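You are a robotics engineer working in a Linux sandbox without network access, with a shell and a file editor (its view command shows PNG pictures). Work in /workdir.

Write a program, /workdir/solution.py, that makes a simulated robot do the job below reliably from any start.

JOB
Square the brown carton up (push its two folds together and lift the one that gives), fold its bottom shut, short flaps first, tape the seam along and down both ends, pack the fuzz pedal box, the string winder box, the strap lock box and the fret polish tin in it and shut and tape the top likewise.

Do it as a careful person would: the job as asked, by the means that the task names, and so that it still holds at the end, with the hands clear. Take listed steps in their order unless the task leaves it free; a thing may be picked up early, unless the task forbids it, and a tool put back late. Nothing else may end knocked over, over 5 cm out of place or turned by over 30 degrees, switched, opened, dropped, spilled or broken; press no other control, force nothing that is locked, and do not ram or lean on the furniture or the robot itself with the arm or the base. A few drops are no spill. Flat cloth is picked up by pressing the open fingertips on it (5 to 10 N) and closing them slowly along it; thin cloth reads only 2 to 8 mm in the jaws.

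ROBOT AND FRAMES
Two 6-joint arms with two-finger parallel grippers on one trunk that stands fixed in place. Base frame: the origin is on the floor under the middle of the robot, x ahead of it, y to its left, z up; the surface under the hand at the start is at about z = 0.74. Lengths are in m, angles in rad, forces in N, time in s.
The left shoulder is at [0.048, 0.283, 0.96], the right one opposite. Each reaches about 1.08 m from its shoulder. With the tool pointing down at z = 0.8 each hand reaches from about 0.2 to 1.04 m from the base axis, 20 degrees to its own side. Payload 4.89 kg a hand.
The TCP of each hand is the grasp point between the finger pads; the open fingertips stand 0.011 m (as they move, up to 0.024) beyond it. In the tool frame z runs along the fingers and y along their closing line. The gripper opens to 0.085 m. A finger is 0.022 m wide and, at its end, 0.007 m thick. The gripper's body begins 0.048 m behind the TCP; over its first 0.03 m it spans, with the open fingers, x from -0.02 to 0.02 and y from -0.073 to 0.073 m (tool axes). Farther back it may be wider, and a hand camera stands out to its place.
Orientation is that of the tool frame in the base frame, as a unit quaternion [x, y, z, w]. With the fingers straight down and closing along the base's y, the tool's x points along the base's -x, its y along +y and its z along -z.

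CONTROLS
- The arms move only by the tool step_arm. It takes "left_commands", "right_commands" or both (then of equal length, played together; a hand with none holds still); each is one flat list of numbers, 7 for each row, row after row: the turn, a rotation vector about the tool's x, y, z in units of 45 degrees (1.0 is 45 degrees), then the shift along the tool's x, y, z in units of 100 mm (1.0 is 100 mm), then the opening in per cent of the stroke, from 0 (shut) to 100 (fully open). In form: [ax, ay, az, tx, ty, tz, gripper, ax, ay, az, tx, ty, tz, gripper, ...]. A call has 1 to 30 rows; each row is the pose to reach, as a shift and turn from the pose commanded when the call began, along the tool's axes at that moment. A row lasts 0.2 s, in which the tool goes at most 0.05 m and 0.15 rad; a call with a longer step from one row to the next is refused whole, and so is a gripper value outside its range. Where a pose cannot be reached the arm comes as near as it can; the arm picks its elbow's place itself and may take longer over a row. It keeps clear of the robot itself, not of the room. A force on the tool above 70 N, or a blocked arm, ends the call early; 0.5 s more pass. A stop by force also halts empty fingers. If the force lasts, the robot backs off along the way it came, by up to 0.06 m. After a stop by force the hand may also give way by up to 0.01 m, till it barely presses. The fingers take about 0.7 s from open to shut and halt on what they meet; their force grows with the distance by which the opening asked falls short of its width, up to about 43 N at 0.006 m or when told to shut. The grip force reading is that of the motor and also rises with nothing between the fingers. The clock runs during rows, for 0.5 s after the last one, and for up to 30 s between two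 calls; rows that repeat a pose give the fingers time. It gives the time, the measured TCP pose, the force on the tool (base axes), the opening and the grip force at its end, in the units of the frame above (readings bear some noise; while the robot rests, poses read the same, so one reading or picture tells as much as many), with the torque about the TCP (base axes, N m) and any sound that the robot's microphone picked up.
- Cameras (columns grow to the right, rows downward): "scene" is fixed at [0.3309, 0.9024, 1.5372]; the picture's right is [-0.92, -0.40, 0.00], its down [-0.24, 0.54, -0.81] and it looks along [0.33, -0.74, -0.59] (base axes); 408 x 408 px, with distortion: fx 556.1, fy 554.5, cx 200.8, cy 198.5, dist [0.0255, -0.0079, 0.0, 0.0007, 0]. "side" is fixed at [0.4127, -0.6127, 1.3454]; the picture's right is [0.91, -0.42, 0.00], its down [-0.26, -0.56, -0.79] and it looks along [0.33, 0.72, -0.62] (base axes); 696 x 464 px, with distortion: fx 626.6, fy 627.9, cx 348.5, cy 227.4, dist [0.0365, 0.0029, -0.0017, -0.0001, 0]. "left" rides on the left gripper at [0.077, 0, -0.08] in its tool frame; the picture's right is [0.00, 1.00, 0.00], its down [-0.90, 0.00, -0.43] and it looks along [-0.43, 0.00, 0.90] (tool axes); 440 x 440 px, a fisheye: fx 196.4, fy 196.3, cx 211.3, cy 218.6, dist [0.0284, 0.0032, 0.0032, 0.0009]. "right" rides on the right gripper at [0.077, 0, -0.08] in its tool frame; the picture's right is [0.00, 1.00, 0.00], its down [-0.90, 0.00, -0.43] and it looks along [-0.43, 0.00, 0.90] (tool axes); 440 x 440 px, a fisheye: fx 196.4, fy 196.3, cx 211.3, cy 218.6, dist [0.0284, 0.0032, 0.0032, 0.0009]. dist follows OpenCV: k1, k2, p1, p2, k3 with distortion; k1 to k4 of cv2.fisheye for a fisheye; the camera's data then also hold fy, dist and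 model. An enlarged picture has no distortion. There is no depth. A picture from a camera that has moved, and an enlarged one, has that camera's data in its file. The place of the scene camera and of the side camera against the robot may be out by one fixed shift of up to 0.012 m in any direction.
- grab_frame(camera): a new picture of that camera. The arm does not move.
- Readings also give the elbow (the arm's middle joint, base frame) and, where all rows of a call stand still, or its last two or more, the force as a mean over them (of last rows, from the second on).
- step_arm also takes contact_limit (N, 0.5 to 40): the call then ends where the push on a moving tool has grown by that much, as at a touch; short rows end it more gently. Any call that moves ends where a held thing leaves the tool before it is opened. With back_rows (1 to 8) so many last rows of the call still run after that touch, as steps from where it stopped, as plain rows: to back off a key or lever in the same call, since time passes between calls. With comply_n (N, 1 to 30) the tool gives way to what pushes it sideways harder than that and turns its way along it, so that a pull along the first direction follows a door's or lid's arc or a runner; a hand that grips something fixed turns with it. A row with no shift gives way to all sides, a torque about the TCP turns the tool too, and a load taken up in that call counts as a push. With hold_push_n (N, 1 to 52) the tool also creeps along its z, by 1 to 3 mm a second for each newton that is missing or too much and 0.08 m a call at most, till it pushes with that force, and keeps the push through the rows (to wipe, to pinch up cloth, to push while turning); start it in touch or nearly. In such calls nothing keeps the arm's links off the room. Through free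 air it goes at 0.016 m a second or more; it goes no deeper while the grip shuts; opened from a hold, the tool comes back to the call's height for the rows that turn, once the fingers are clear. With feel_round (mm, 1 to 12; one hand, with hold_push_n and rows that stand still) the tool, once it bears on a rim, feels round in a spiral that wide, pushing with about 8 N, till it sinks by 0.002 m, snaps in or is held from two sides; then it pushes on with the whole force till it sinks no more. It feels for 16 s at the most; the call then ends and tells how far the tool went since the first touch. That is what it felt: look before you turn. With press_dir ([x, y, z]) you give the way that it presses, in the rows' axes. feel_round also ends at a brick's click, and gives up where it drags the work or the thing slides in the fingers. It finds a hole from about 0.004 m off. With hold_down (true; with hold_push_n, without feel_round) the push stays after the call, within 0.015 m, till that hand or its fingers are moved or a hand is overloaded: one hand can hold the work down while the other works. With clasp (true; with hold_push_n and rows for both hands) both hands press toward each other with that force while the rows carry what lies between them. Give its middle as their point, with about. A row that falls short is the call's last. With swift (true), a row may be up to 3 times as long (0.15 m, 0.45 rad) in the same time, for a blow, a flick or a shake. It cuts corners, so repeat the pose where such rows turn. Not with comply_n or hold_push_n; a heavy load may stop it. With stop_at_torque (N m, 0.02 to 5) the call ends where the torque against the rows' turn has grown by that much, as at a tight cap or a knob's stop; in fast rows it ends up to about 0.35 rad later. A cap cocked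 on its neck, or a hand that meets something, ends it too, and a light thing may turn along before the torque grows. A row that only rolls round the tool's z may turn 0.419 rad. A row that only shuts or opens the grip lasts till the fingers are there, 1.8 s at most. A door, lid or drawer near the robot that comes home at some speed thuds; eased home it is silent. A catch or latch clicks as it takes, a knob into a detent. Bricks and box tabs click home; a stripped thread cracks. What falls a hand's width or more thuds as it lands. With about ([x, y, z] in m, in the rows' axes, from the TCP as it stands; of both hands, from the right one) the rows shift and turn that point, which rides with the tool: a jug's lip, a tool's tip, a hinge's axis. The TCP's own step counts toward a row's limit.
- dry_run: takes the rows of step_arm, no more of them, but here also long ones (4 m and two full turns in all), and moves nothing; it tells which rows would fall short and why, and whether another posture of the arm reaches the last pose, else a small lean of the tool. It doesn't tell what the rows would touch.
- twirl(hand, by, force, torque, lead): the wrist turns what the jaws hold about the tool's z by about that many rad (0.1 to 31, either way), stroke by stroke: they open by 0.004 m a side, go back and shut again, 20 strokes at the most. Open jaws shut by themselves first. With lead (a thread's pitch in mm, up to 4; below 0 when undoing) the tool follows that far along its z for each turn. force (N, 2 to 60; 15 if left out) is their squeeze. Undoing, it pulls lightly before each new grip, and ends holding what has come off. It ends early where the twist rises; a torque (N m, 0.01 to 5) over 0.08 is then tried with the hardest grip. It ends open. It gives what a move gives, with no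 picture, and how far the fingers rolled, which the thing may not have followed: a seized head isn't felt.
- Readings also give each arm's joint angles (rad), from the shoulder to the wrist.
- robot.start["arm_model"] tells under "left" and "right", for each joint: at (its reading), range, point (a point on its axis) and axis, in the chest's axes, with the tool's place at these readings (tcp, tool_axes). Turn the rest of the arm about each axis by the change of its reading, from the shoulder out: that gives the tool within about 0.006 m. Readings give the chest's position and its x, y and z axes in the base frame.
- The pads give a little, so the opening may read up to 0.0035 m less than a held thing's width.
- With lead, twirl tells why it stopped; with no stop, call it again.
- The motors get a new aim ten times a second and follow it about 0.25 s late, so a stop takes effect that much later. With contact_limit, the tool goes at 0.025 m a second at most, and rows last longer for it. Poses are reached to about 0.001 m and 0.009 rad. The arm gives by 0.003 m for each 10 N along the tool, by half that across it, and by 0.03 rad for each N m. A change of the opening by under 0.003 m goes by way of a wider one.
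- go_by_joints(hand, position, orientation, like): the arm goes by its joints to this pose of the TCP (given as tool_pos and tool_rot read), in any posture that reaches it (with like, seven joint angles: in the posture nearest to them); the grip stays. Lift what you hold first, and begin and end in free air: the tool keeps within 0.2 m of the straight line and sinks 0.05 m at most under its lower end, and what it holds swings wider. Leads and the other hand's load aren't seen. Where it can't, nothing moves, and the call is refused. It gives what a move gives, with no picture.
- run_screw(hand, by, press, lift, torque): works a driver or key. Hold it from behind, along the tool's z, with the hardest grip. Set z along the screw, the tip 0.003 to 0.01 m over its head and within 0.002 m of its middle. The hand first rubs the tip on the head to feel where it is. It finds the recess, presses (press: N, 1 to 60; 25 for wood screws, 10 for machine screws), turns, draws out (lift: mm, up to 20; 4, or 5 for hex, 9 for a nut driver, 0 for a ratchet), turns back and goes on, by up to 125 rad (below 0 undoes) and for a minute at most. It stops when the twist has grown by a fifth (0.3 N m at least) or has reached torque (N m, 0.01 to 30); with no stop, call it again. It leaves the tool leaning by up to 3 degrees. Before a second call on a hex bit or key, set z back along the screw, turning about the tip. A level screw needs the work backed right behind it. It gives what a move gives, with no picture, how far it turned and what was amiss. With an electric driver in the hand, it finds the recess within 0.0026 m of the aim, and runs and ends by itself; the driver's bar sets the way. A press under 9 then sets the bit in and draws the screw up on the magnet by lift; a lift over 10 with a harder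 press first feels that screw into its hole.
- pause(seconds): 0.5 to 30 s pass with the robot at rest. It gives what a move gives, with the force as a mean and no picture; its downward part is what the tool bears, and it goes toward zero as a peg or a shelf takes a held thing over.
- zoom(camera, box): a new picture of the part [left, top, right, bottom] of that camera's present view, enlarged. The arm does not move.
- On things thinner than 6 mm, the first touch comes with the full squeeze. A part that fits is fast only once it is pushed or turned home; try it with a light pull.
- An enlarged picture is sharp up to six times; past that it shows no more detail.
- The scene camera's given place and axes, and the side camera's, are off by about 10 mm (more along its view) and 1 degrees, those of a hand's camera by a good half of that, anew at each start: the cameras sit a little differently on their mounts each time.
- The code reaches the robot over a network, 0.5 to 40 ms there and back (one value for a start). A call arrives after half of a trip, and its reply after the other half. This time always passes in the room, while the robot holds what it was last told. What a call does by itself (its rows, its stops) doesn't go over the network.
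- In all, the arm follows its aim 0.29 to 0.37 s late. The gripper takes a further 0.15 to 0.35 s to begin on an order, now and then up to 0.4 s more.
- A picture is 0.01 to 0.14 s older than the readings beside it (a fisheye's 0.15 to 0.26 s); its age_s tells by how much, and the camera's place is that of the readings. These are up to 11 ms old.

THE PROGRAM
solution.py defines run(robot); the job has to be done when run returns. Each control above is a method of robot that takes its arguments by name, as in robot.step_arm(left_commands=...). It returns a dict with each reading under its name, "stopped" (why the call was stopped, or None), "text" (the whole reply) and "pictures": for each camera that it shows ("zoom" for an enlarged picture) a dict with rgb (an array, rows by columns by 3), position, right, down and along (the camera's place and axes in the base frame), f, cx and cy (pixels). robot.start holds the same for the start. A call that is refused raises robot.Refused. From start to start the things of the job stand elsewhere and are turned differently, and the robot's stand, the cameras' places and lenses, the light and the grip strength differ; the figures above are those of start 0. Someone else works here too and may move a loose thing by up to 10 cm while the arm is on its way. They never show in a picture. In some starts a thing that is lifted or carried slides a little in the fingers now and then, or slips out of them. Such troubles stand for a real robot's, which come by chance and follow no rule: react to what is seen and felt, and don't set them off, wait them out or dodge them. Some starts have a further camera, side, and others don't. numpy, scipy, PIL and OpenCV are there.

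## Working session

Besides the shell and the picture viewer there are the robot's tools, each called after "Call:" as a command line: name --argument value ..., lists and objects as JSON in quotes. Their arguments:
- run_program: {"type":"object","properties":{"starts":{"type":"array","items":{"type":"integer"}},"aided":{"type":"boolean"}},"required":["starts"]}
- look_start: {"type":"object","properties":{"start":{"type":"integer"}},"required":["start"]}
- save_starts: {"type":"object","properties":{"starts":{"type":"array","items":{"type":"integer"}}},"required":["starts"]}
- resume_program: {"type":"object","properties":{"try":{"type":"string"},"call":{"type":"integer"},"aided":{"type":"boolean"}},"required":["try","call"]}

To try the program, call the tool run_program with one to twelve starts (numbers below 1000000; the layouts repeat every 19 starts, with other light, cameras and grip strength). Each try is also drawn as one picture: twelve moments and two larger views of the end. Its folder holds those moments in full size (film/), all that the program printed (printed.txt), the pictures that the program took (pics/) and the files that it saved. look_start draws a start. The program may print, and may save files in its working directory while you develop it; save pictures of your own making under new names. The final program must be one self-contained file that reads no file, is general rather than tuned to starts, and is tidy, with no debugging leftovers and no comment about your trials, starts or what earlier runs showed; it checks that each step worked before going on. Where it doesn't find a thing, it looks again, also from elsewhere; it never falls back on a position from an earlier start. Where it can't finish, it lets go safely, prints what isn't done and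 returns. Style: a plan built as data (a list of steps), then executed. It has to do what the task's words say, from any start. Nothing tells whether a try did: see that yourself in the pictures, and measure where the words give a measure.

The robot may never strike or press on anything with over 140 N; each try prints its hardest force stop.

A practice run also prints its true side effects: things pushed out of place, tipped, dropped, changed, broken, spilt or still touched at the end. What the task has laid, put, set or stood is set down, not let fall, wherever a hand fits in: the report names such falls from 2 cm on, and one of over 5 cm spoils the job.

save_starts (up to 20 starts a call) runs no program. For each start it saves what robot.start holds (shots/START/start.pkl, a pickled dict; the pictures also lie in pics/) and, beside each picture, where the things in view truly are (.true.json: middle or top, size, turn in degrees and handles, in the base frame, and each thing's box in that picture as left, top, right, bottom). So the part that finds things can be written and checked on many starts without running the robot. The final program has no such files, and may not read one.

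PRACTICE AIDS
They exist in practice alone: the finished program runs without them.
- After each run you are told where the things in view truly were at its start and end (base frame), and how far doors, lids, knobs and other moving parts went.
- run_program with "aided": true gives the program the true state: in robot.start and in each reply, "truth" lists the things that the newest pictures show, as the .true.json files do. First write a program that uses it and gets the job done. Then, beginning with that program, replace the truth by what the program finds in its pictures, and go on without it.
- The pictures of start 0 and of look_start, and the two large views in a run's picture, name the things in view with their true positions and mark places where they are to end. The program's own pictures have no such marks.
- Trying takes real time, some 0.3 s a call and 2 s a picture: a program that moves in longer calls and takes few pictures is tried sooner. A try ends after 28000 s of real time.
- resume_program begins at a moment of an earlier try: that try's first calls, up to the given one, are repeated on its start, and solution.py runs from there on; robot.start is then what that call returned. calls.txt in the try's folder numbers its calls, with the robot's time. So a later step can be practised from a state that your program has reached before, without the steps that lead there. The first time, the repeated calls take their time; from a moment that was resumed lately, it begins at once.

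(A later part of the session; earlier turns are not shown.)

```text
push its folds together and lift the one that gives: a move was cut short: stopped in row 3 (left hand): the force on the tool changed by as much as was asked; the commanded pose now lies on the row's line, as far along as the tool got
push its folds together and lift the one that gives: a move was cut short: stopped in row 3 (left hand): the force on the tool changed by as much as was asked; the commanded pose now lies on the row's line, as far along as the tool got
push its folds together and lift the one that gives: a move was cut short: stopped in row 4 (left hand): the force on the tool changed by as much as was asked; the commanded pose now lies on the row's line, as far along as the tool got
Stopped at 'push its folds together and lift the one that gives': it did not work in three goes.
Not done: push its folds together and lift the one that gives; square the carton up; stand it bottom up; turn the carton for taping its bottom; fold the far short flap of the bottom; fold the near short flap of the bottom; fold the long flaps of the bottom; take the tape gun for the bottom; tape the bottom; put the tape gun back after the bottom; tip the carton on its end; tip it on its bottom; find the things to pack; slide the carton toward them; pack the fuzz pedal box; make room beside the fuzz pedal box; pack the string winder box; pack the strap lock box; make room beside the strap lock box; pack the fret polish tin; turn the carton for taping its top; fold the far short flap of the top; fold the near short flap of the top; fold the long flaps of the top; take the tape gun for the top; tape the top; put the tape gun back after the top.

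start 26: the program ran to its end; ended at 723 s after 239 calls; force stops 0; side effects: none; picture: runs/052_start26/film.png
truly, at the start (base frame, m): brown carton middle [0.698, -0.035, 0.742], turned -105.0 degrees; fuzz pedal box middle [0.632, 0.159, 0.761], turned -98.0 degrees; brown carton inside top [0.655, -0.023, 0.813], turned -105.0 degrees; string winder box middle [0.868, 0.226, 0.755], turned -4.0 degrees; strap lock box middle [0.717, 0.165, 0.753], turned 72.0 degrees; fret polish tin middle [0.759, 0.255, 0.755], turned -179.0 degrees; brown carton back bottom flap middle [0.578, -0.147, 0.751], turned to 0.0 degrees (shut 90.0, open 0.0); brown carton right bottom flap middle [0.574, -0.177, 0.744], turned to -0.0 degrees (shut 90.0, open 0.0); bass knob middle [0.546, 0.355, 0.749], turned -90.0 degrees; bass knob middle [0.602, 0.41, 0.749], turned -90.0 degrees; brown carton back wall middle [0.662, -0.17, 0.751], turned to 178.0 degrees (shut 90.0, open 0.0); bridge thumb nut middle [0.546, 0.41, 0.75], turned -90.0 degrees; brown carton right wall middle [0.654, -0.199, 0.744], turned to 2.0 degrees (shut 90.0, open 0.0); bridge saddle middle [0.49, 0.355, 0.749], turned -90.0 degrees; brown carton front bottom flap middle [0.615, -0.012, 0.742], turned to 0.0 degrees (shut 90.0, open 0.0); thumb rest middle [0.71, 0.435, 0.749], turned 0.0 degrees
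truly, at the end (base frame, m): brown carton middle [0.643, -0.062, 0.792], turned 171.0 degrees; fuzz pedal box middle [0.632, 0.159, 0.761], turned -98.0 degrees; brown carton inside top [0.653, 0.009, 0.748], turned 171.0 degrees; string winder box middle [0.868, 0.226, 0.755], turned -4.0 degrees; strap lock box middle [0.717, 0.165, 0.753], turned 72.0 degrees; fret polish tin middle [0.759, 0.255, 0.755], turned -179.0 degrees; brown carton front top flap middle [0.643, -0.061, 0.879], turned to 1.3 degrees (shut 90.0, open 0.0); brown carton back top flap middle [0.658, 0.082, 0.879], turned to -0.5 degrees (shut 90.0, open 0.0); brown carton right top flap middle [0.55, 0.025, 0.875], turned to 0.1 degrees (shut 90.0, open 0.0); brown carton left top flap middle [0.751, -0.005, 0.875], turned to 0.0 degrees (shut 90.0, open 0.0); brown carton back wall middle [0.658, 0.081, 0.793], turned to 92.4 degrees (shut 90.0, open 0.0); brown carton right wall middle [0.55, 0.025, 0.792], turned to 87.6 degrees (shut 90.0, open 0.0); brown carton left wall middle [0.751, -0.005, 0.792], turned to 87.6 degrees (shut 90.0, open 0.0); brown carton front bottom flap middle [0.648, -0.026, 0.742], turned to 90.0 degrees (shut 90.0, open 0.0); brown carton back bottom flap middle [0.653, 0.046, 0.742], turned to 89.9 degrees (shut 90.0, open 0.0); brown carton right bottom flap middle [0.585, 0.021, 0.746], turned to 89.7 degrees (shut 90.0, open 0.0)
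truly, parts that move: brown carton back bottom flap turns from 90 (shut) to 0 (open) degrees: 0 at the start, -1.4 to 90.4 on the way, 89.9 at the end; brown carton right bottom flap turns from 90 (shut) to 0 (open) degrees: -0 at the start, -0.1 to 114.7 on the way, 89.7 at the end; brown carton back wall turns from 90 (shut) to 0 (open) degrees: 178 at the start, 46.6 to 178 on the way, 92.4 at the end; brown carton right wall turns from 90 (shut) to 0 (open) degrees: 2 at the start, 2 to 133.4 on the way, 87.6 at the end; brown carton front bottom flap turns from 90 (shut) to 0 (open) degrees: 0 at the start, -0.9 to 90.3 on the way, 90 at the end; brown carton right top flap turns from 90 (shut) to 0 (open) degrees: -0 at the start, -0 to 0.1 on the way, 0.1 at the end; brown carton left bottom flap turns from 90 (shut) to 0 (open) degrees: 0 at the start, 0 to 114.9 on the way, 89.7 at the end; brown carton back top flap turns from 90 (shut) to 0 (open) degrees: 0 at the start, -0.5 to 2 on the way, -0.5 at the end
pack the fuzz pedal box: a move was cut short: stopped in row 10 (left hand): the force on the tool changed by as much as was asked; the commanded pose now lies on the row's line, as far along as the tool got
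pack the fuzz pedal box: a move was cut short: stopped in row 11 (left hand): the force on the tool changed by as much as was asked; the commanded pose now lies on the row's line, as far along as the tool got
pack the fuzz pedal box: a move was cut short: stopped in row 10 (left hand): the force on the tool changed by as much as was asked; the commanded pose now lies on the row's line, as far along as the tool got
Stopped at 'pack the fuzz pedal box': it did not work in three goes.
Not done: pack the fuzz pedal box; make room beside the fuzz pedal box; pack the string winder box; pack the strap lock box; make room beside the strap lock box; pack the fret polish tin; turn the carton for taping its top; fold the far short flap of the top; fold the near short flap of the top; fold the long flaps of the top; take the tape gun for the top; tape the top; put the tape gun back after the top.

start 23: the program ran to its end; ended at 1085 s after 365 calls; force stops 0; side effects: none; picture: runs/052_start23/film.png
truly, at the start (base frame, m): brown carton middle [0.679, -0.084, 0.742], turned -76.0 degrees; fuzz pedal box middle [0.652, 0.091, 0.761], turned 162.0 degrees; brown carton inside top [0.636, -0.095, 0.813], turned -76.0 degrees; string winder box middle [0.819, 0.131, 0.755], turned -101.0 degrees; strap lock box middle [0.59, 0.22, 0.753], turned -123.0 degrees; fret polish tin middle [0.705, 0.183, 0.755], turned 10.0 degrees; bass knob middle [0.546, 0.305, 0.749], turned -90.0 degrees; brown carton back bottom flap middle [0.628, -0.241, 0.751], turned to 0.0 degrees (shut 90.0, open 0.0); brown carton right bottom flap middle [0.639, -0.269, 0.744], turned to -0.0 degrees (shut 90.0, open 0.0); bridge saddle middle [0.49, 0.305, 0.749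], turned -90.0 degrees; brown carton back wall middle [0.712, -0.22, 0.751], turned to 178.0 degrees (shut 90.0, open 0.0); bridge thumb nut middle [0.546, 0.36, 0.75], turned -90.0 degrees; bass knob middle [0.602, 0.36, 0.749], turned -90.0 degrees; brown carton right wall middle [0.719, -0.25, 0.744], turned to 2.0 degrees (shut 90.0, open 0.0); bridge saddle middle [0.49, 0.36, 0.749], turned -90.0 degrees; bridge thumb nut middle [0.546, 0.415, 0.75], turned -90.0 degrees
truly, at the end (base frame, m): brown carton middle [0.659, -0.197, 0.792], turned 163.0 degrees; fuzz pedal box middle [0.725, -0.098, 0.768], turned 163.0 degrees; brown carton inside top [0.68, -0.128, 0.748], turned 163.0 degrees; string winder box middle [0.707, -0.17, 0.762], turned 162.0 degrees; strap lock box middle [0.611, -0.154, 0.76], turned 160.0 degrees; fret polish tin middle [0.642, -0.091, 0.762], turned -14.0 degrees; brown carton front top flap middle [0.67, -0.163, 0.843], turned to 90.2 degrees (shut 90.0, open 0.0); brown carton back top flap middle [0.686, -0.092, 0.843], turned to 90.3 degrees (shut 90.0, open 0.0); brown carton right top flap middle [0.615, -0.107, 0.839], turned to 89.9 degrees (shut 90.0, open 0.0); brown carton left top flap middle [0.741, -0.148, 0.839], turned to 89.9 degrees (shut 90.0, open 0.0); brown carton back wall middle [0.697, -0.058, 0.792], turned to 92.1 degrees (shut 90.0, open 0.0); brown carton right wall middle [0.581, -0.097, 0.792], turned to 87.9 degrees (shut 90.0, open 0.0); brown carton left wall middle [0.775, -0.158, 0.792], turned to 87.9 degrees (shut 90.0, open 0.0); brown carton front bottom flap middle [0.67, -0.163, 0.742], turned to 90.0 degrees (shut 90.0, open 0.0); brown carton back bottom flap middle [0.686, -0.092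, 0.742], turned to 90.0 degrees (shut 90.0, open 0.0); brown carton right bottom flap middle [0.615, -0.107, 0.745], turned to 89.7 degrees (shut 90.0, open 0.0)
truly, parts that move: brown carton back bottom flap turns from 90 (shut) to 0 (open) degrees: 0 at the start, -1.4 to 90.4 on the way, 90 at the end; brown carton right bottom flap turns from 90 (shut) to 0 (open) degrees: -0 at the start, -0 to 114.6 on the way, 89.7 at the end; brown carton back wall turns from 90 (shut) to 0 (open) degrees: 178 at the start, 47.3 to 178 on the way, 92.1 at the end; brown carton right wall turns from 90 (shut) to 0 (open) degrees: 2 at the start, 2 to 132.7 on the way, 87.9 at the end; brown carton back top flap turns from 90 (shut) to 0 (open) degrees: 0 at the start, -1.4 to 90.3 on the way, 90.3 at the end; brown carton left top flap turns from 90 (shut) to 0 (open) degrees: 0 at the start, -0.4 to 117.1 on the way, 89.9 at the end; brown carton left wall turns from 90 (shut) to 0 (open) degrees: 2 at the start, 2 to 132.7 on the way, 87.9 at the end; brown carton front top flap turns from 90 (shut) to 0 (open) degrees: 0 at the start, -1.4 to 90.3 on the way, 90.2 at the end
The carton is packed, shut and taped.

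start 34: the program ran to its end; ended at 1114 s after 374 calls; force stops 0; side effects: none; picture: runs/052_start34/film.png
truly, at the start (base frame, m): brown carton middle [0.713, -0.18, 0.742], turned -90.0 degrees; fuzz pedal box middle [0.65, -0.01, 0.761], turned 0.0 degrees; brown carton inside top [0.668, -0.18, 0.813], turned -90.0 degrees; string winder box middle [0.861, 0.007, 0.755], turned -16.0 degrees; strap lock box middle [0.65, 0.058, 0.753], turned -174.0 degrees; fret polish tin middle [0.764, 0.097, 0.755], turned -132.0 degrees; brown carton right bottom flap middle [0.631, -0.35, 0.744], turned to -0.0 degrees (shut 90.0, open 0.0); brown carton back bottom flap middle [0.627, -0.32, 0.751], turned to 0.0 degrees (shut 90.0, open 0.0); bass knob middle [0.602, 0.26, 0.749], turned -90.0 degrees; thumb rest middle [0.71, 0.285, 0.749], turned 0.0 degrees; bass knob middle [0.546, 0.205, 0.749], turned -90.0 degrees; brown carton right wall middle [0.713, -0.35, 0.744], turned to 2.0 degrees (shut 90.0, open 0.0); bridge thumb nut middle [0.546, 0.26, 0.75], turned -90.0 degrees; brown carton back wall middle [0.713, -0.32, 0.751], turned to 178.0 degrees (shut 90.0, open 0.0); bass knob middle [0.602, 0.315, 0.749], turned -90.0 degrees; bridge thumb nut middle [0.546, 0.315, 0.75], turned -90.0 degrees
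truly, at the end (base frame, m): brown carton middle [0.674, -0.28, 0.792], turned 158.0 degrees; fuzz pedal box middle [0.751, -0.188, 0.768], turned -22.0 degrees; brown carton inside top [0.701, -0.213, 0.748], turned 158.0 degrees; string winder box middle [0.725, -0.257, 0.762], turned -22.0 degrees; strap lock box middle [0.627, -0.234, 0.76], turned 158.0 degrees; fret polish tin middle [0.664, -0.173, 0.762], turned -120.0 degrees; brown carton front top flap middle [0.687, -0.247, 0.843], turned to 90.2 degrees (shut 90.0, open 0.0); brown carton back top flap middle [0.708, -0.177, 0.843], turned to 90.3 degrees (shut 90.0, open 0.0); brown carton right top flap middle [0.637, -0.186, 0.839], turned to 90.0 degrees (shut 90.0, open 0.0); brown carton left top flap middle [0.759, -0.238, 0.839], turned to 89.9 degrees (shut 90.0, open 0.0); brown carton back wall middle [0.722, -0.144, 0.792], turned to 92.5 degrees (shut 90.0, open 0.0); brown carton right wall middle [0.603, -0.174, 0.792], turned to 87.5 degrees (shut 90.0, open 0.0); brown carton left wall middle [0.793, -0.249, 0.792], turned to 87.5 degrees (shut 90.0, open 0.0); brown carton front bottom flap middle [0.687, -0.247, 0.742], turned to 90.0 degrees (shut 90.0, open 0.0); red tape gun middle [0.761, -0.522, 0.769], turned 5.0 degrees; brown carton back bottom flap middle [0.708, -0.177, 0.742], turned to 90.0 degrees (shut 90.0, open 0.0)
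truly, parts that move: brown carton right bottom flap turns from 90 (shut) to 0 (open) degrees: -0 at the start, -0.1 to 113.5 on the way, 89.7 at the end; brown carton back bottom flap turns from 90 (shut) to 0 (open) degrees: 0 at the start, -1.4 to 90.4 on the way, 90 at the end; brown carton right wall turns from 90 (shut) to 0 (open) degrees: 2 at the start, 2 to 132 on the way, 87.5 at the end; brown carton back wall turns from 90 (shut) to 0 (open) degrees: 178 at the start, 48 to 178 on the way, 92.5 at the end; brown carton back top flap turns from 90 (shut) to 0 (open) degrees: 0 at the start, -1.4 to 90.4 on the way, 90.3 at the end; brown carton left wall turns from 90 (shut) to 0 (open) degrees: 2 at the start, 2 to 132 on the way, 87.5 at the end; brown carton right top flap turns from 90 (shut) to 0 (open) degrees: -0 at the start, -0 to 118.4 on the way, 90 at the end; brown carton left top flap turns from 90 (shut) to 0 (open) degrees: 0 at the start, -0.2 to 117.4 on the way, 89.9 at the end
The carton is packed, shut and taped.

start 37: the program ran to its end; ended at 1300 s after 424 calls; force stops 0; side effects: none; picture: runs/052_start37/film.png
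truly, at the start (base frame, m): brown carton middle [0.811, -0.048, 0.742], turned -96.0 degrees; fuzz pedal box middle [0.745, 0.168, 0.761], turned 27.0 degrees; brown carton inside top [0.767, -0.043, 0.813], turned -96.0 degrees; string winder box middle [0.887, 0.131, 0.755], turned 3.0 degrees; strap lock box middle [0.734, 0.295, 0.753], turned -144.0 degrees; fret polish tin middle [0.912, 0.221, 0.755], turned -9.0 degrees; bridge saddle middle [0.59, 0.355, 0.749], turned -90.0 degrees; bass knob middle [0.646, 0.355, 0.749], turned -90.0 degrees; bridge saddle middle [0.59, 0.41, 0.749], turned -90.0 degrees; bridge thumb nut middle [0.646, 0.41, 0.75], turned -90.0 degrees; bridge saddle middle [0.59, 0.465, 0.749], turned -90.0 degrees; bass knob middle [0.702, 0.41, 0.749], turned -90.0 degrees; bridge thumb nut middle [0.646, 0.465, 0.75], turned -90.0 degrees; bass knob middle [0.702, 0.465, 0.749], turned -90.0 degrees; bridge saddle middle [0.59, 0.52, 0.749], turned -90.0 degrees; bridge thumb nut middle [0.646, 0.52, 0.75], turned -90.0 degrees
truly, at the end (base frame, m): brown carton middle [0.752, -0.211, 0.792], turned 168.0 degrees; fuzz pedal box middle [0.816, -0.109, 0.768], turned -13.0 degrees; brown carton inside top [0.767, -0.141, 0.748], turned 168.0 degrees; string winder box middle [0.803, -0.181, 0.762], turned -12.0 degrees; strap lock box middle [0.707, -0.176, 0.76], turned 168.0 degrees; fret polish tin middle [0.73, -0.108, 0.762], turned -39.0 degrees; brown carton front top flap middle [0.759, -0.176, 0.843], turned to 90.2 degrees (shut 90.0, open 0.0); brown carton back top flap middle [0.78, -0.107, 0.843], turned to 90.3 degrees (shut 90.0, open 0.0); brown carton right top flap middle [0.704, -0.129, 0.839], turned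 to 89.9 degrees (shut 90.0, open 0.0); brown carton left top flap middle [0.834, -0.154, 0.839], turned to 89.9 degrees (shut 90.0, open 0.0); brown carton back wall middle [0.787, -0.072, 0.792], turned to 87.9 degrees (shut 90.0, open 0.0); brown carton right wall middle [0.67, -0.12, 0.792], turned to 92.1 degrees (shut 90.0, open 0.0); brown carton left wall middle [0.869, -0.163, 0.792], turned to 92.1 degrees (shut 90.0, open 0.0); red tape gun middle [0.844, -0.427, 0.769], turned 19.0 degrees; brown carton front bottom flap middle [0.759, -0.176, 0.742], turned to 90.0 degrees (shut 90.0, open 0.0); brown carton back bottom flap middle [0.78, -0.107, 0.742], turned to 90.0 degrees (shut 90.0, open 0.0)
truly, parts that move: brown carton right bottom flap turns from 90 (shut) to 0 (open) degrees: -0 at the start, -0 to 113 on the way, 89.7 at the end; brown carton back bottom flap turns from 90 (shut) to 0 (open) degrees: 0 at the start, -1.4 to 90.4 on the way, 90 at the end; brown carton right wall turns from 90 (shut) to 0 (open) degrees: 2 at the start, 2 to 132.5 on the way, 92.1 at the end; brown carton back wall turns from 90 (shut) to 0 (open) degrees: 178 at the start, 47.5 to 178 on the way, 87.9 at the end; brown carton left bottom flap turns from 90 (shut) to 0 (open) degrees: 0 at the start, 0 to 113.8 on the way, 89.7 at the end; brown carton left wall turns from 90 (shut) to 0 (open) degrees: 2 at the start, 2 to 132.5 on the way, 92.1 at the end; brown carton right top flap turns from 90 (shut) to 0 (open) degrees: -0 at the start, -0 to 118.7 on the way, 89.9 at the end; brown carton left top flap turns from 90 (shut) to 0 (open) degrees: 0 at the start, -0.6 to 116.8 on the way, 89.9 at the end
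pack the string winder box: the string winder box has been moved
The carton is packed, shut and taped.
```

```bash
cd /workdir && ls && wc -l src/*.py && dv/sum 052 | head -150
```

```text
__pycache__
cam.py
dev
dv
geo.py
kk.py
lay.py
layouts.json
lg
lib0.py
m1.py
mk
mont.py
ortho.py
ov.py
pics
runs
shots
show
solution.py
src
src_v1
start0
tr.py
v
  302 src/a_base.py
  168 src/b_model.py
  329 src/c_eyes.py
  617 src/d_job.py
 1416 total
runs/052_start21 == end (2038 s) 311 moves
   s4.0 s-0.6 s-0.4 s3.6 s2.2 s2.2 s1.8  end s-2.3 | minshare 0.65 | NONE item-fret  | 
runs/052_start22 == end (1167 s) 146 moves
!! Stopped at 'find the things to pack': it did not work in three goes.
   s1.3 s-0.1 s8.1 s2.5 s2.4 s2.5  end s-2.5 | minshare 0.70 | NONE  | 
runs/052_start23 == end (2072 s) 298 moves
   s2.0 s0.3 s6.6 s2.5 s2.4 s1.9  end s-2.2 | minshare 0.57 | NONE item-fret  | ######################.... 
runs/052_start24 == end (2051 s) 312 moves
!! pack the strap lock box: what the left hand held slipped out
   s1.8 s-0.0 s7.9 s2.4 s2.6 s2.3  end s-2.7 | minshare 0.66 | NONE inside-strap inside-strap inside-strap  | #######################... 
runs/052_start26 == end (1368 s) 183 moves
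!! pack the fuzz pedal box: a move was cut short: stopped in row 10 (left hand): the force on the tool changed by as much as was asked; the commanded pose now lies on the
!! pack the fuzz pedal box: a move was cut short: stopped in row 11 (left hand): the force on the tool changed by as much as was asked; the commanded pose now lies on the
!! pack the fuzz pedal box: a move was cut short: stopped in row 10 (left hand): the force on the tool changed by as much as was asked; the commanded pose now lies on the
!! Stopped at 'pack the fuzz pedal box': it did not work in three goes.
   s5.2 s-0.0 s0.6 s5.0 s2.7 s2.3 s2.4  end s-2.6 | minshare 0.72 | NONE item-fuzz inside-fuzz inside-fuzz inside-fuzz item-fuzz inside-fuzz inside-fuzz inside-fuzz item-fuzz inside-fuzz inside-fuzz inside-fuzz  | .######################### 
runs/052_start28 == end (2115 s) 297 moves
   s3.5 s-0.2 s8.8 s2.5 s2.5 s2.3  end s-2.5 | minshare 0.66 | NONE item-fret  | ######################.... 
runs/052_start30 == end (294 s) 38 moves
!! push its folds together and lift the one that gives: a move was cut short: stopped in row 3 (left hand): the force on the tool changed by as much as was asked; the com
!! push its folds together and lift the one that gives: a move was cut short: stopped in row 3 (left hand): the force on the tool changed by as much as was asked; the com
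!! push its folds together and lift the one that gives: a move was cut short: stopped in row 4 (left hand): the force on the tool changed by as much as was asked; the com
!! Stopped at 'push its folds together and lift the one that gives': it did not work in three goes.
    end s88.2 | minshare 0.88 | NONE  | 
runs/052_start31 == end (2731 s) 385 moves
!! pack the strap lock box: the left hand did not get hold
!! tape the top: what the right hand held slipped out
   s1.3 s0.5 s5.9 s2.7 s2.3 s0.6  end s-0.1 | minshare 0.61 | NONE inside-strap inside-strap inside-strap inside-strap inside-strap inside-strap item-strap item-strap item-strap item-strap item-fret  | .......................... .......######............. #########################. 
runs/052_start34 == end (2132 s) 306 moves
   s2.9 s-0.1 s9.4 s2.5 s2.7 s2.4  end s-2.6 | minshare 0.66 | NONE  | .######################### ######################.... 
runs/052_start37 == end (2425 s) 349 moves
!! pack the string winder box: the string winder box has been moved
   s2.5 s-0.3 s9.3 s2.7 s2.6 s2.5  end s2.2 | minshare 0.67 | NONE inside-string inside-string inside-string item-fret  | .......................... .......#####.............. 
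```

```bash
cd /workdir && cat src/a_base.py
```

```text
"""Square up a flat carton, shut and tape its bottom, pack it, shut and tape its top."""
import re
from collections import namedtuple
from itertools import product

import cv2
import numpy as np
from scipy.optimize import least_squares
from scipy.spatial.transform import Rotation

X, Y, Z = np.eye(3)
HANDS = ("left", "right")
SIDE = {"left": 1, "right": -1}
BENCH = 0.74
STROKE = 0.00085        # m of opening for each per cent
KNUCKLES = 0.11         # m from the fingertips back to where the gripper is widest


class Trouble(Exception):
    """A step did not come out as it should; it may be tried again."""


class Lost(Exception):
    """A thing of the job is nowhere to be seen."""


# ---------------------------------------------------------------- poses (4 x 4, angles in degrees)

def sin(deg):
    return np.sin(np.radians(deg))


def cos(deg):
    return np.cos(np.radians(deg))


def unit(v):
    return np.asarray(v, float) / np.linalg.norm(v)


def wrap(deg, period=360):
    return (deg + period / 2) % period - period / 2


def shift(*v):
    T = np.eye(4)
    T[:3, 3] = np.hstack(v)
    return T


def turn(axis, deg):
    T = np.eye(4)
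    T[:3, :3] = cv2.Rodrigues(unit(axis) * np.radians(deg))[0]
    return T


def axes(x, y):
    T = np.eye(4)
    T[:3, :3] = np.column_stack([x, y, np.cross(x, y)])
    return T


def on_bench(x, y, yaw):
    return shift(x, y, BENCH) @ turn(Z, yaw)


def at(T, p):
    return np.asarray(p, float) @ T[:3, :3].T + T[:3, 3]


def inv(T):
    return np.linalg.inv(T)


def raised(T, by):
    return shift(0, 0, by) @ T


def backed(T, by):
    return T @ shift(0, 0, -by)


def azimuth(v):
    return np.degrees(np.arctan2(v[1], v[0]))


def yaw_of(T):
    return azimuth(T[:3, 0])


def rotvec(T):
    return Rotation.from_matrix(T[:3, :3]).as_rotvec()


def blend(A, B, s):
    T = shift(A[:3, 3] * (1 - s) + B[:3, 3] * s)
    T[:3, :3] = A[:3, :3] @ cv2.Rodrigues(rotvec(inv(A) @ B) * s)[0]
    return T


def apart(A, B):
    """Distance (m) and angle (rad) between two poses."""
    D = inv(A) @ B
    return np.linalg.norm(D[:3, 3]), np.linalg.norm(rotvec(D))


def upright(camera, lean=0, toward=None):
    """Fingers down, the camera at that azimuth; then the hand's top leans toward another."""
    toward = camera if toward is None else toward
    return turn([-sin(toward), cos(toward), 0], lean) @ turn(Z, camera) @ axes(X, -Y)


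def tip(grip):
    """How far the fingertips stand beyond the TCP at this opening (per cent)."""
    return np.interp(grip, [0, 20, 40, 60, 80, 100], [.024, .0237, .0225, .020, .0163, .011])


def place(point, attitude, local=(0, 0, 0)):
    """The pose with this attitude whose point `local` lies at `point`."""
    return shift(point) @ attitude @ shift(-np.asarray(local, float))


# ---------------------------------------------------------------- the arms' reach

JOINT_RANGE = np.array([[-2.967, 2.967], [-1.658, 1.955], [-1, 2.76],
                        [-1.152, 4.765], [0.15, 2.967], [-3.054, 3.054]])


def shoulder(hand):
    return np.array([0.06, 0.42 * SIDE[hand], 0.96])


def joints(hand, T):
    """The joint angles for a TCP pose, and the reach (m) that is left."""
    s, along = SIDE[hand], T[:3, 2]
    wrist = T[:3, 3] - 0.242 * along - shoulder(hand)
    heading = np.arctan2(wrist[1], wrist[0]) + s * np.arcsin(min(1, 0.134 / np.hypot(*wrist[:2])))
    ahead = np.array([np.cos(heading), np.sin(heading), 0])
    across = np.cross(Z, ahead)
    link = unit(np.cross(along, across))
    a, b = (wrist - 0.1 * link) @ ahead, (wrist - 0.1 * link)[2]
    elbow = np.arccos(np.clip((a * a + b * b - .425 ** 2 - .392 ** 2) / (2 * .425 * .392), -1, 1))
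    lift = np.arctan2(a, b) - np.arctan2(.392 * np.sin(elbow), .425 + .392 * np.cos(elbow))
    pitch = (lift + elbow + np.pi / 2 - np.arctan2(link @ ahead, link[2]) + 1.335) % (2 * np.pi) - 1.335
    bend = np.arccos(np.clip(-s * along @ across, -1, 1))
    roll = -s * np.arctan2(link @ T[:3, 1], -link @ T[:3, 0])
    return np.array([-s * heading, lift, elbow, pitch, bend, roll]), 0.8168 - np.hypot(a, b)


def slack(hand, T):
    """Reach (m) left at a pose; a joint's room counts 0.1 m to the radian. Below 0: out of reach."""
    q, reach = joints(hand, T)
    return min(reach, 0.1 * np.minimum(q - JOINT_RANGE[:, 0], JOINT_RANGE[:, 1] - q).min())


def drawn_in(hand, T):
    """The pose, moved level toward the shoulder as far as it takes to be in reach."""
    inward = unit((shoulder(hand) - T[:3, 3]) * [1, 1, 0])
    for gone in np.arange(0, 0.4, 0.01):
        if joints(hand, shift(inward * gone) @ T)[1] > 0.012:
            break
    return shift(inward * gone) @ T


def easiest(hand, options):
    """Of several lists of poses, the first that is well in reach, else the least bad."""
    return max(options, key=lambda poses: min(0.012, *(slack(hand, T) for T in poses)))


def swing(hand, A, B):
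    """Poses from A to B that roll the wrist the way round that its range allows."""
    pivot = np.cross(A[:3, 2], B[:3, 2]) + [1e-9, 0, 0]
    tilt = np.degrees(np.arctan2(np.linalg.norm(pivot), A[:3, 2] @ B[:3, 2]))
    short = yaw_of(inv(turn(pivot, tilt) @ A) @ B)
    wanted = np.degrees(joints(hand, B)[0][5] - joints(hand, A)[0][5]) * -SIDE[hand]
    roll = min((short, short - 360, short + 360), key=lambda r: abs(r - wanted))
    return [shift(blend(A, B, s)[:3, 3]) @ turn(pivot, tilt * s) @ shift(-A[:3, 3]) @ A @ turn(Z, roll * s)
            for s in np.linspace(0, 1, 7)[1:]]


# ---------------------------------------------------------------- moving

class Arms:
    """Moves both hands through poses in the base frame and keeps their latest readings."""

    def __init__(self, robot):
        self.robot = robot
        self.reply = robot.start
        self.heard = ""
        self.holding = {}           # the width of what a hand carries
        self.aim = {h: self.pose(h) for h in HANDS}
        self.grip = {h: min(100.0, self.gap(h) / STROKE) for h in HANDS}

    def pose(self, hand):
        T = shift(self.reply[hand + "_tool_pos"])
        T[:3, :3] = Rotation.from_quat(self.reply[hand + "_tool_rot"]).as_matrix()
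        return T

    def force(self, hand):
        return np.array(self.reply.get(hand + "_mean force", self.reply[hand + "_ft_force"]))

    def gap(self, hand):
        return self.reply[hand + "_finger_gap"]

    def play(self, rows, **options):
        """Send rows of (pose, opening) for each hand. False if they were cut short."""
        commands = {}
        for h in rows:
            steps = [(inv(self.aim[h]) @ T, grip) for T, grip in rows[h][:30]]
            commands[h + "_commands"] = [float(v) for D, grip in steps
                                         for v in (*rotvec(D) / (np.pi / 4), *D[:3, 3] * 10, grip)]
        self.reply = self.robot.step_arm(**commands, **options)
        text, stopped = self.reply["text"], self.reply["stopped"]
        self.heard += " ".join(line for line in text.split("\n") if line.startswith("heard"))
        missed = 0
        for h in rows:
            self.aim[h], self.grip[h] = rows[h][:30][-1]
            off = apart(self.aim[h], self.pose(h))[0] if "short by" in text else 0
            if stopped or off > 0.005:
                self.aim[h] = self.pose(h)
            missed = max(missed, off)
        parted = re.search(r"row (\d+) \((\w+) hand\): the held thing left", text)
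        for h, width in self.holding.items():
            if self.gap(h) < width - 0.012 or parted and parted[2] == h:
                del self.holding[h]
                raise Trouble("what the %s hand held slipped out" % h)
        if not parted and (stopped or missed > 0.012):
            return False
        left_over = {h: r[int(parted[1]) - 1 if parted else 30:] for h, r in rows.items()}
        if not all(left_over.values()):
            return True
        if (parted or missed > 0.005) and not self.move(**{h: r[0][0] for h, r in left_over.items()}):
            return False
        return self.play(left_over, **options)

    def move(self, left=None, right=None, grips=None, speed=0.1, rate=0.5, rest=0, **options):
        """Go through a pose or a list of poses with either hand or both (m/s, rad/s)."""
        grips = grips or {}
        ways = {}
        for h, way in zip(HANDS, (left, right)):
            if way is not None or h in grips:
                way = [self.aim[h]] if way is None else [way] if isinstance(way, np.ndarray) else list(way)
                ways[h] = [self.aim[h]] + way
        rows = {h: [] for h in ways}
        for k in range(1, max(map(len, ways.values()))):
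            legs = {h: (w[min(k - 1, len(w) - 1)], w[min(k, len(w) - 1)]) for h, w in ways.items()}
            need = max(max(d / speed, a / rate) for d, a in (apart(*leg) for leg in legs.values()))
            n = max(1, int(np.ceil(need / 0.2 - 1e-6)))
            for h in ways:
                rows[h] += [(blend(*legs[h], (i + 1) / n), grips.get(h, self.grip[h])) for i in range(n)]
        return self.play({h: r + r[-1:] * rest for h, r in rows.items()}, **options)

    def must(self, *args, **options):
        if not self.move(*args, **options):
            raise Trouble("a move was cut short: %s" % (self.reply["stopped"] or "out of reach"))

    def travel(self, left=None, right=None, grips=None):
        """Go through free air, and take the poses reached there as the new aims."""
        ways = {}
        for h, goals in zip(HANDS, (left, right)):
            if goals is not None:
                stops = [self.aim[h]] + ([goals] if isinstance(goals, np.ndarray) else list(goals))
                ways[h] = [T for A, B in zip(stops, stops[1:]) for T in swing(h, A, B)]
        self.must(**ways, grips=grips, speed=0.2, rate=0.7, rest=2)
        for h in ways:
            self.aim[h] = self.pose(h)

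    def nudge(self, hand, *offset, **options):
        return self.move(**{hand: shift(*offset) @ self.aim[hand]}, **options)

    def touch(self, hand, goal, limit=3):
        """Creep toward a pose. True if something was met on the way."""
        return not self.move(**{hand: goal}, speed=0.012, contact_limit=limit) and bool(self.reply["stopped"])

    def ease(self, *args, **options):
        """Go where nothing should be in the way, gently enough to stop if something is."""
        self.must(*args, speed=0.025, contact_limit=9, **options)

    def rub(self, hand, poses, way, newtons, speed=0.02, rest=0, **options):
        """Go through the poses while pushing that way. The aim leaves out how far the arm crept to do so."""
        self.must(**{hand: poses}, speed=speed, rate=0.25, rest=rest, hold_push_n=newtons,
                  press_dir=[float(v) for v in unit(way) @ self.aim[hand][:3, :3]], **options)

    def lean_on(self, hand, newtons):
        """Press down, and keep pressing till the hand is moved again."""
        height = self.aim[hand][2, 3]
        self.rub(hand, self.aim[hand], -Z, newtons, rest=12, hold_down=True)
        if self.pose(hand)[2, 3] < height - 0.018:
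            raise Trouble("the %s hand found nothing firm to press on" % hand)

    def fingers(self, hand, grip):
        self.holding.pop(hand, None)
        self.move(grips={hand: grip}, rest=5)

    def take(self, hand, width):
        """Shut the fingers on a thing of that width."""
        self.fingers(hand, 0)
        if abs(self.gap(hand) - width) > 0.006:
            self.fingers(hand, min(100, (width + 0.03) / STROKE))
            raise Trouble("the %s hand did not get hold" % hand)
        self.holding[hand] = self.gap(hand)
```

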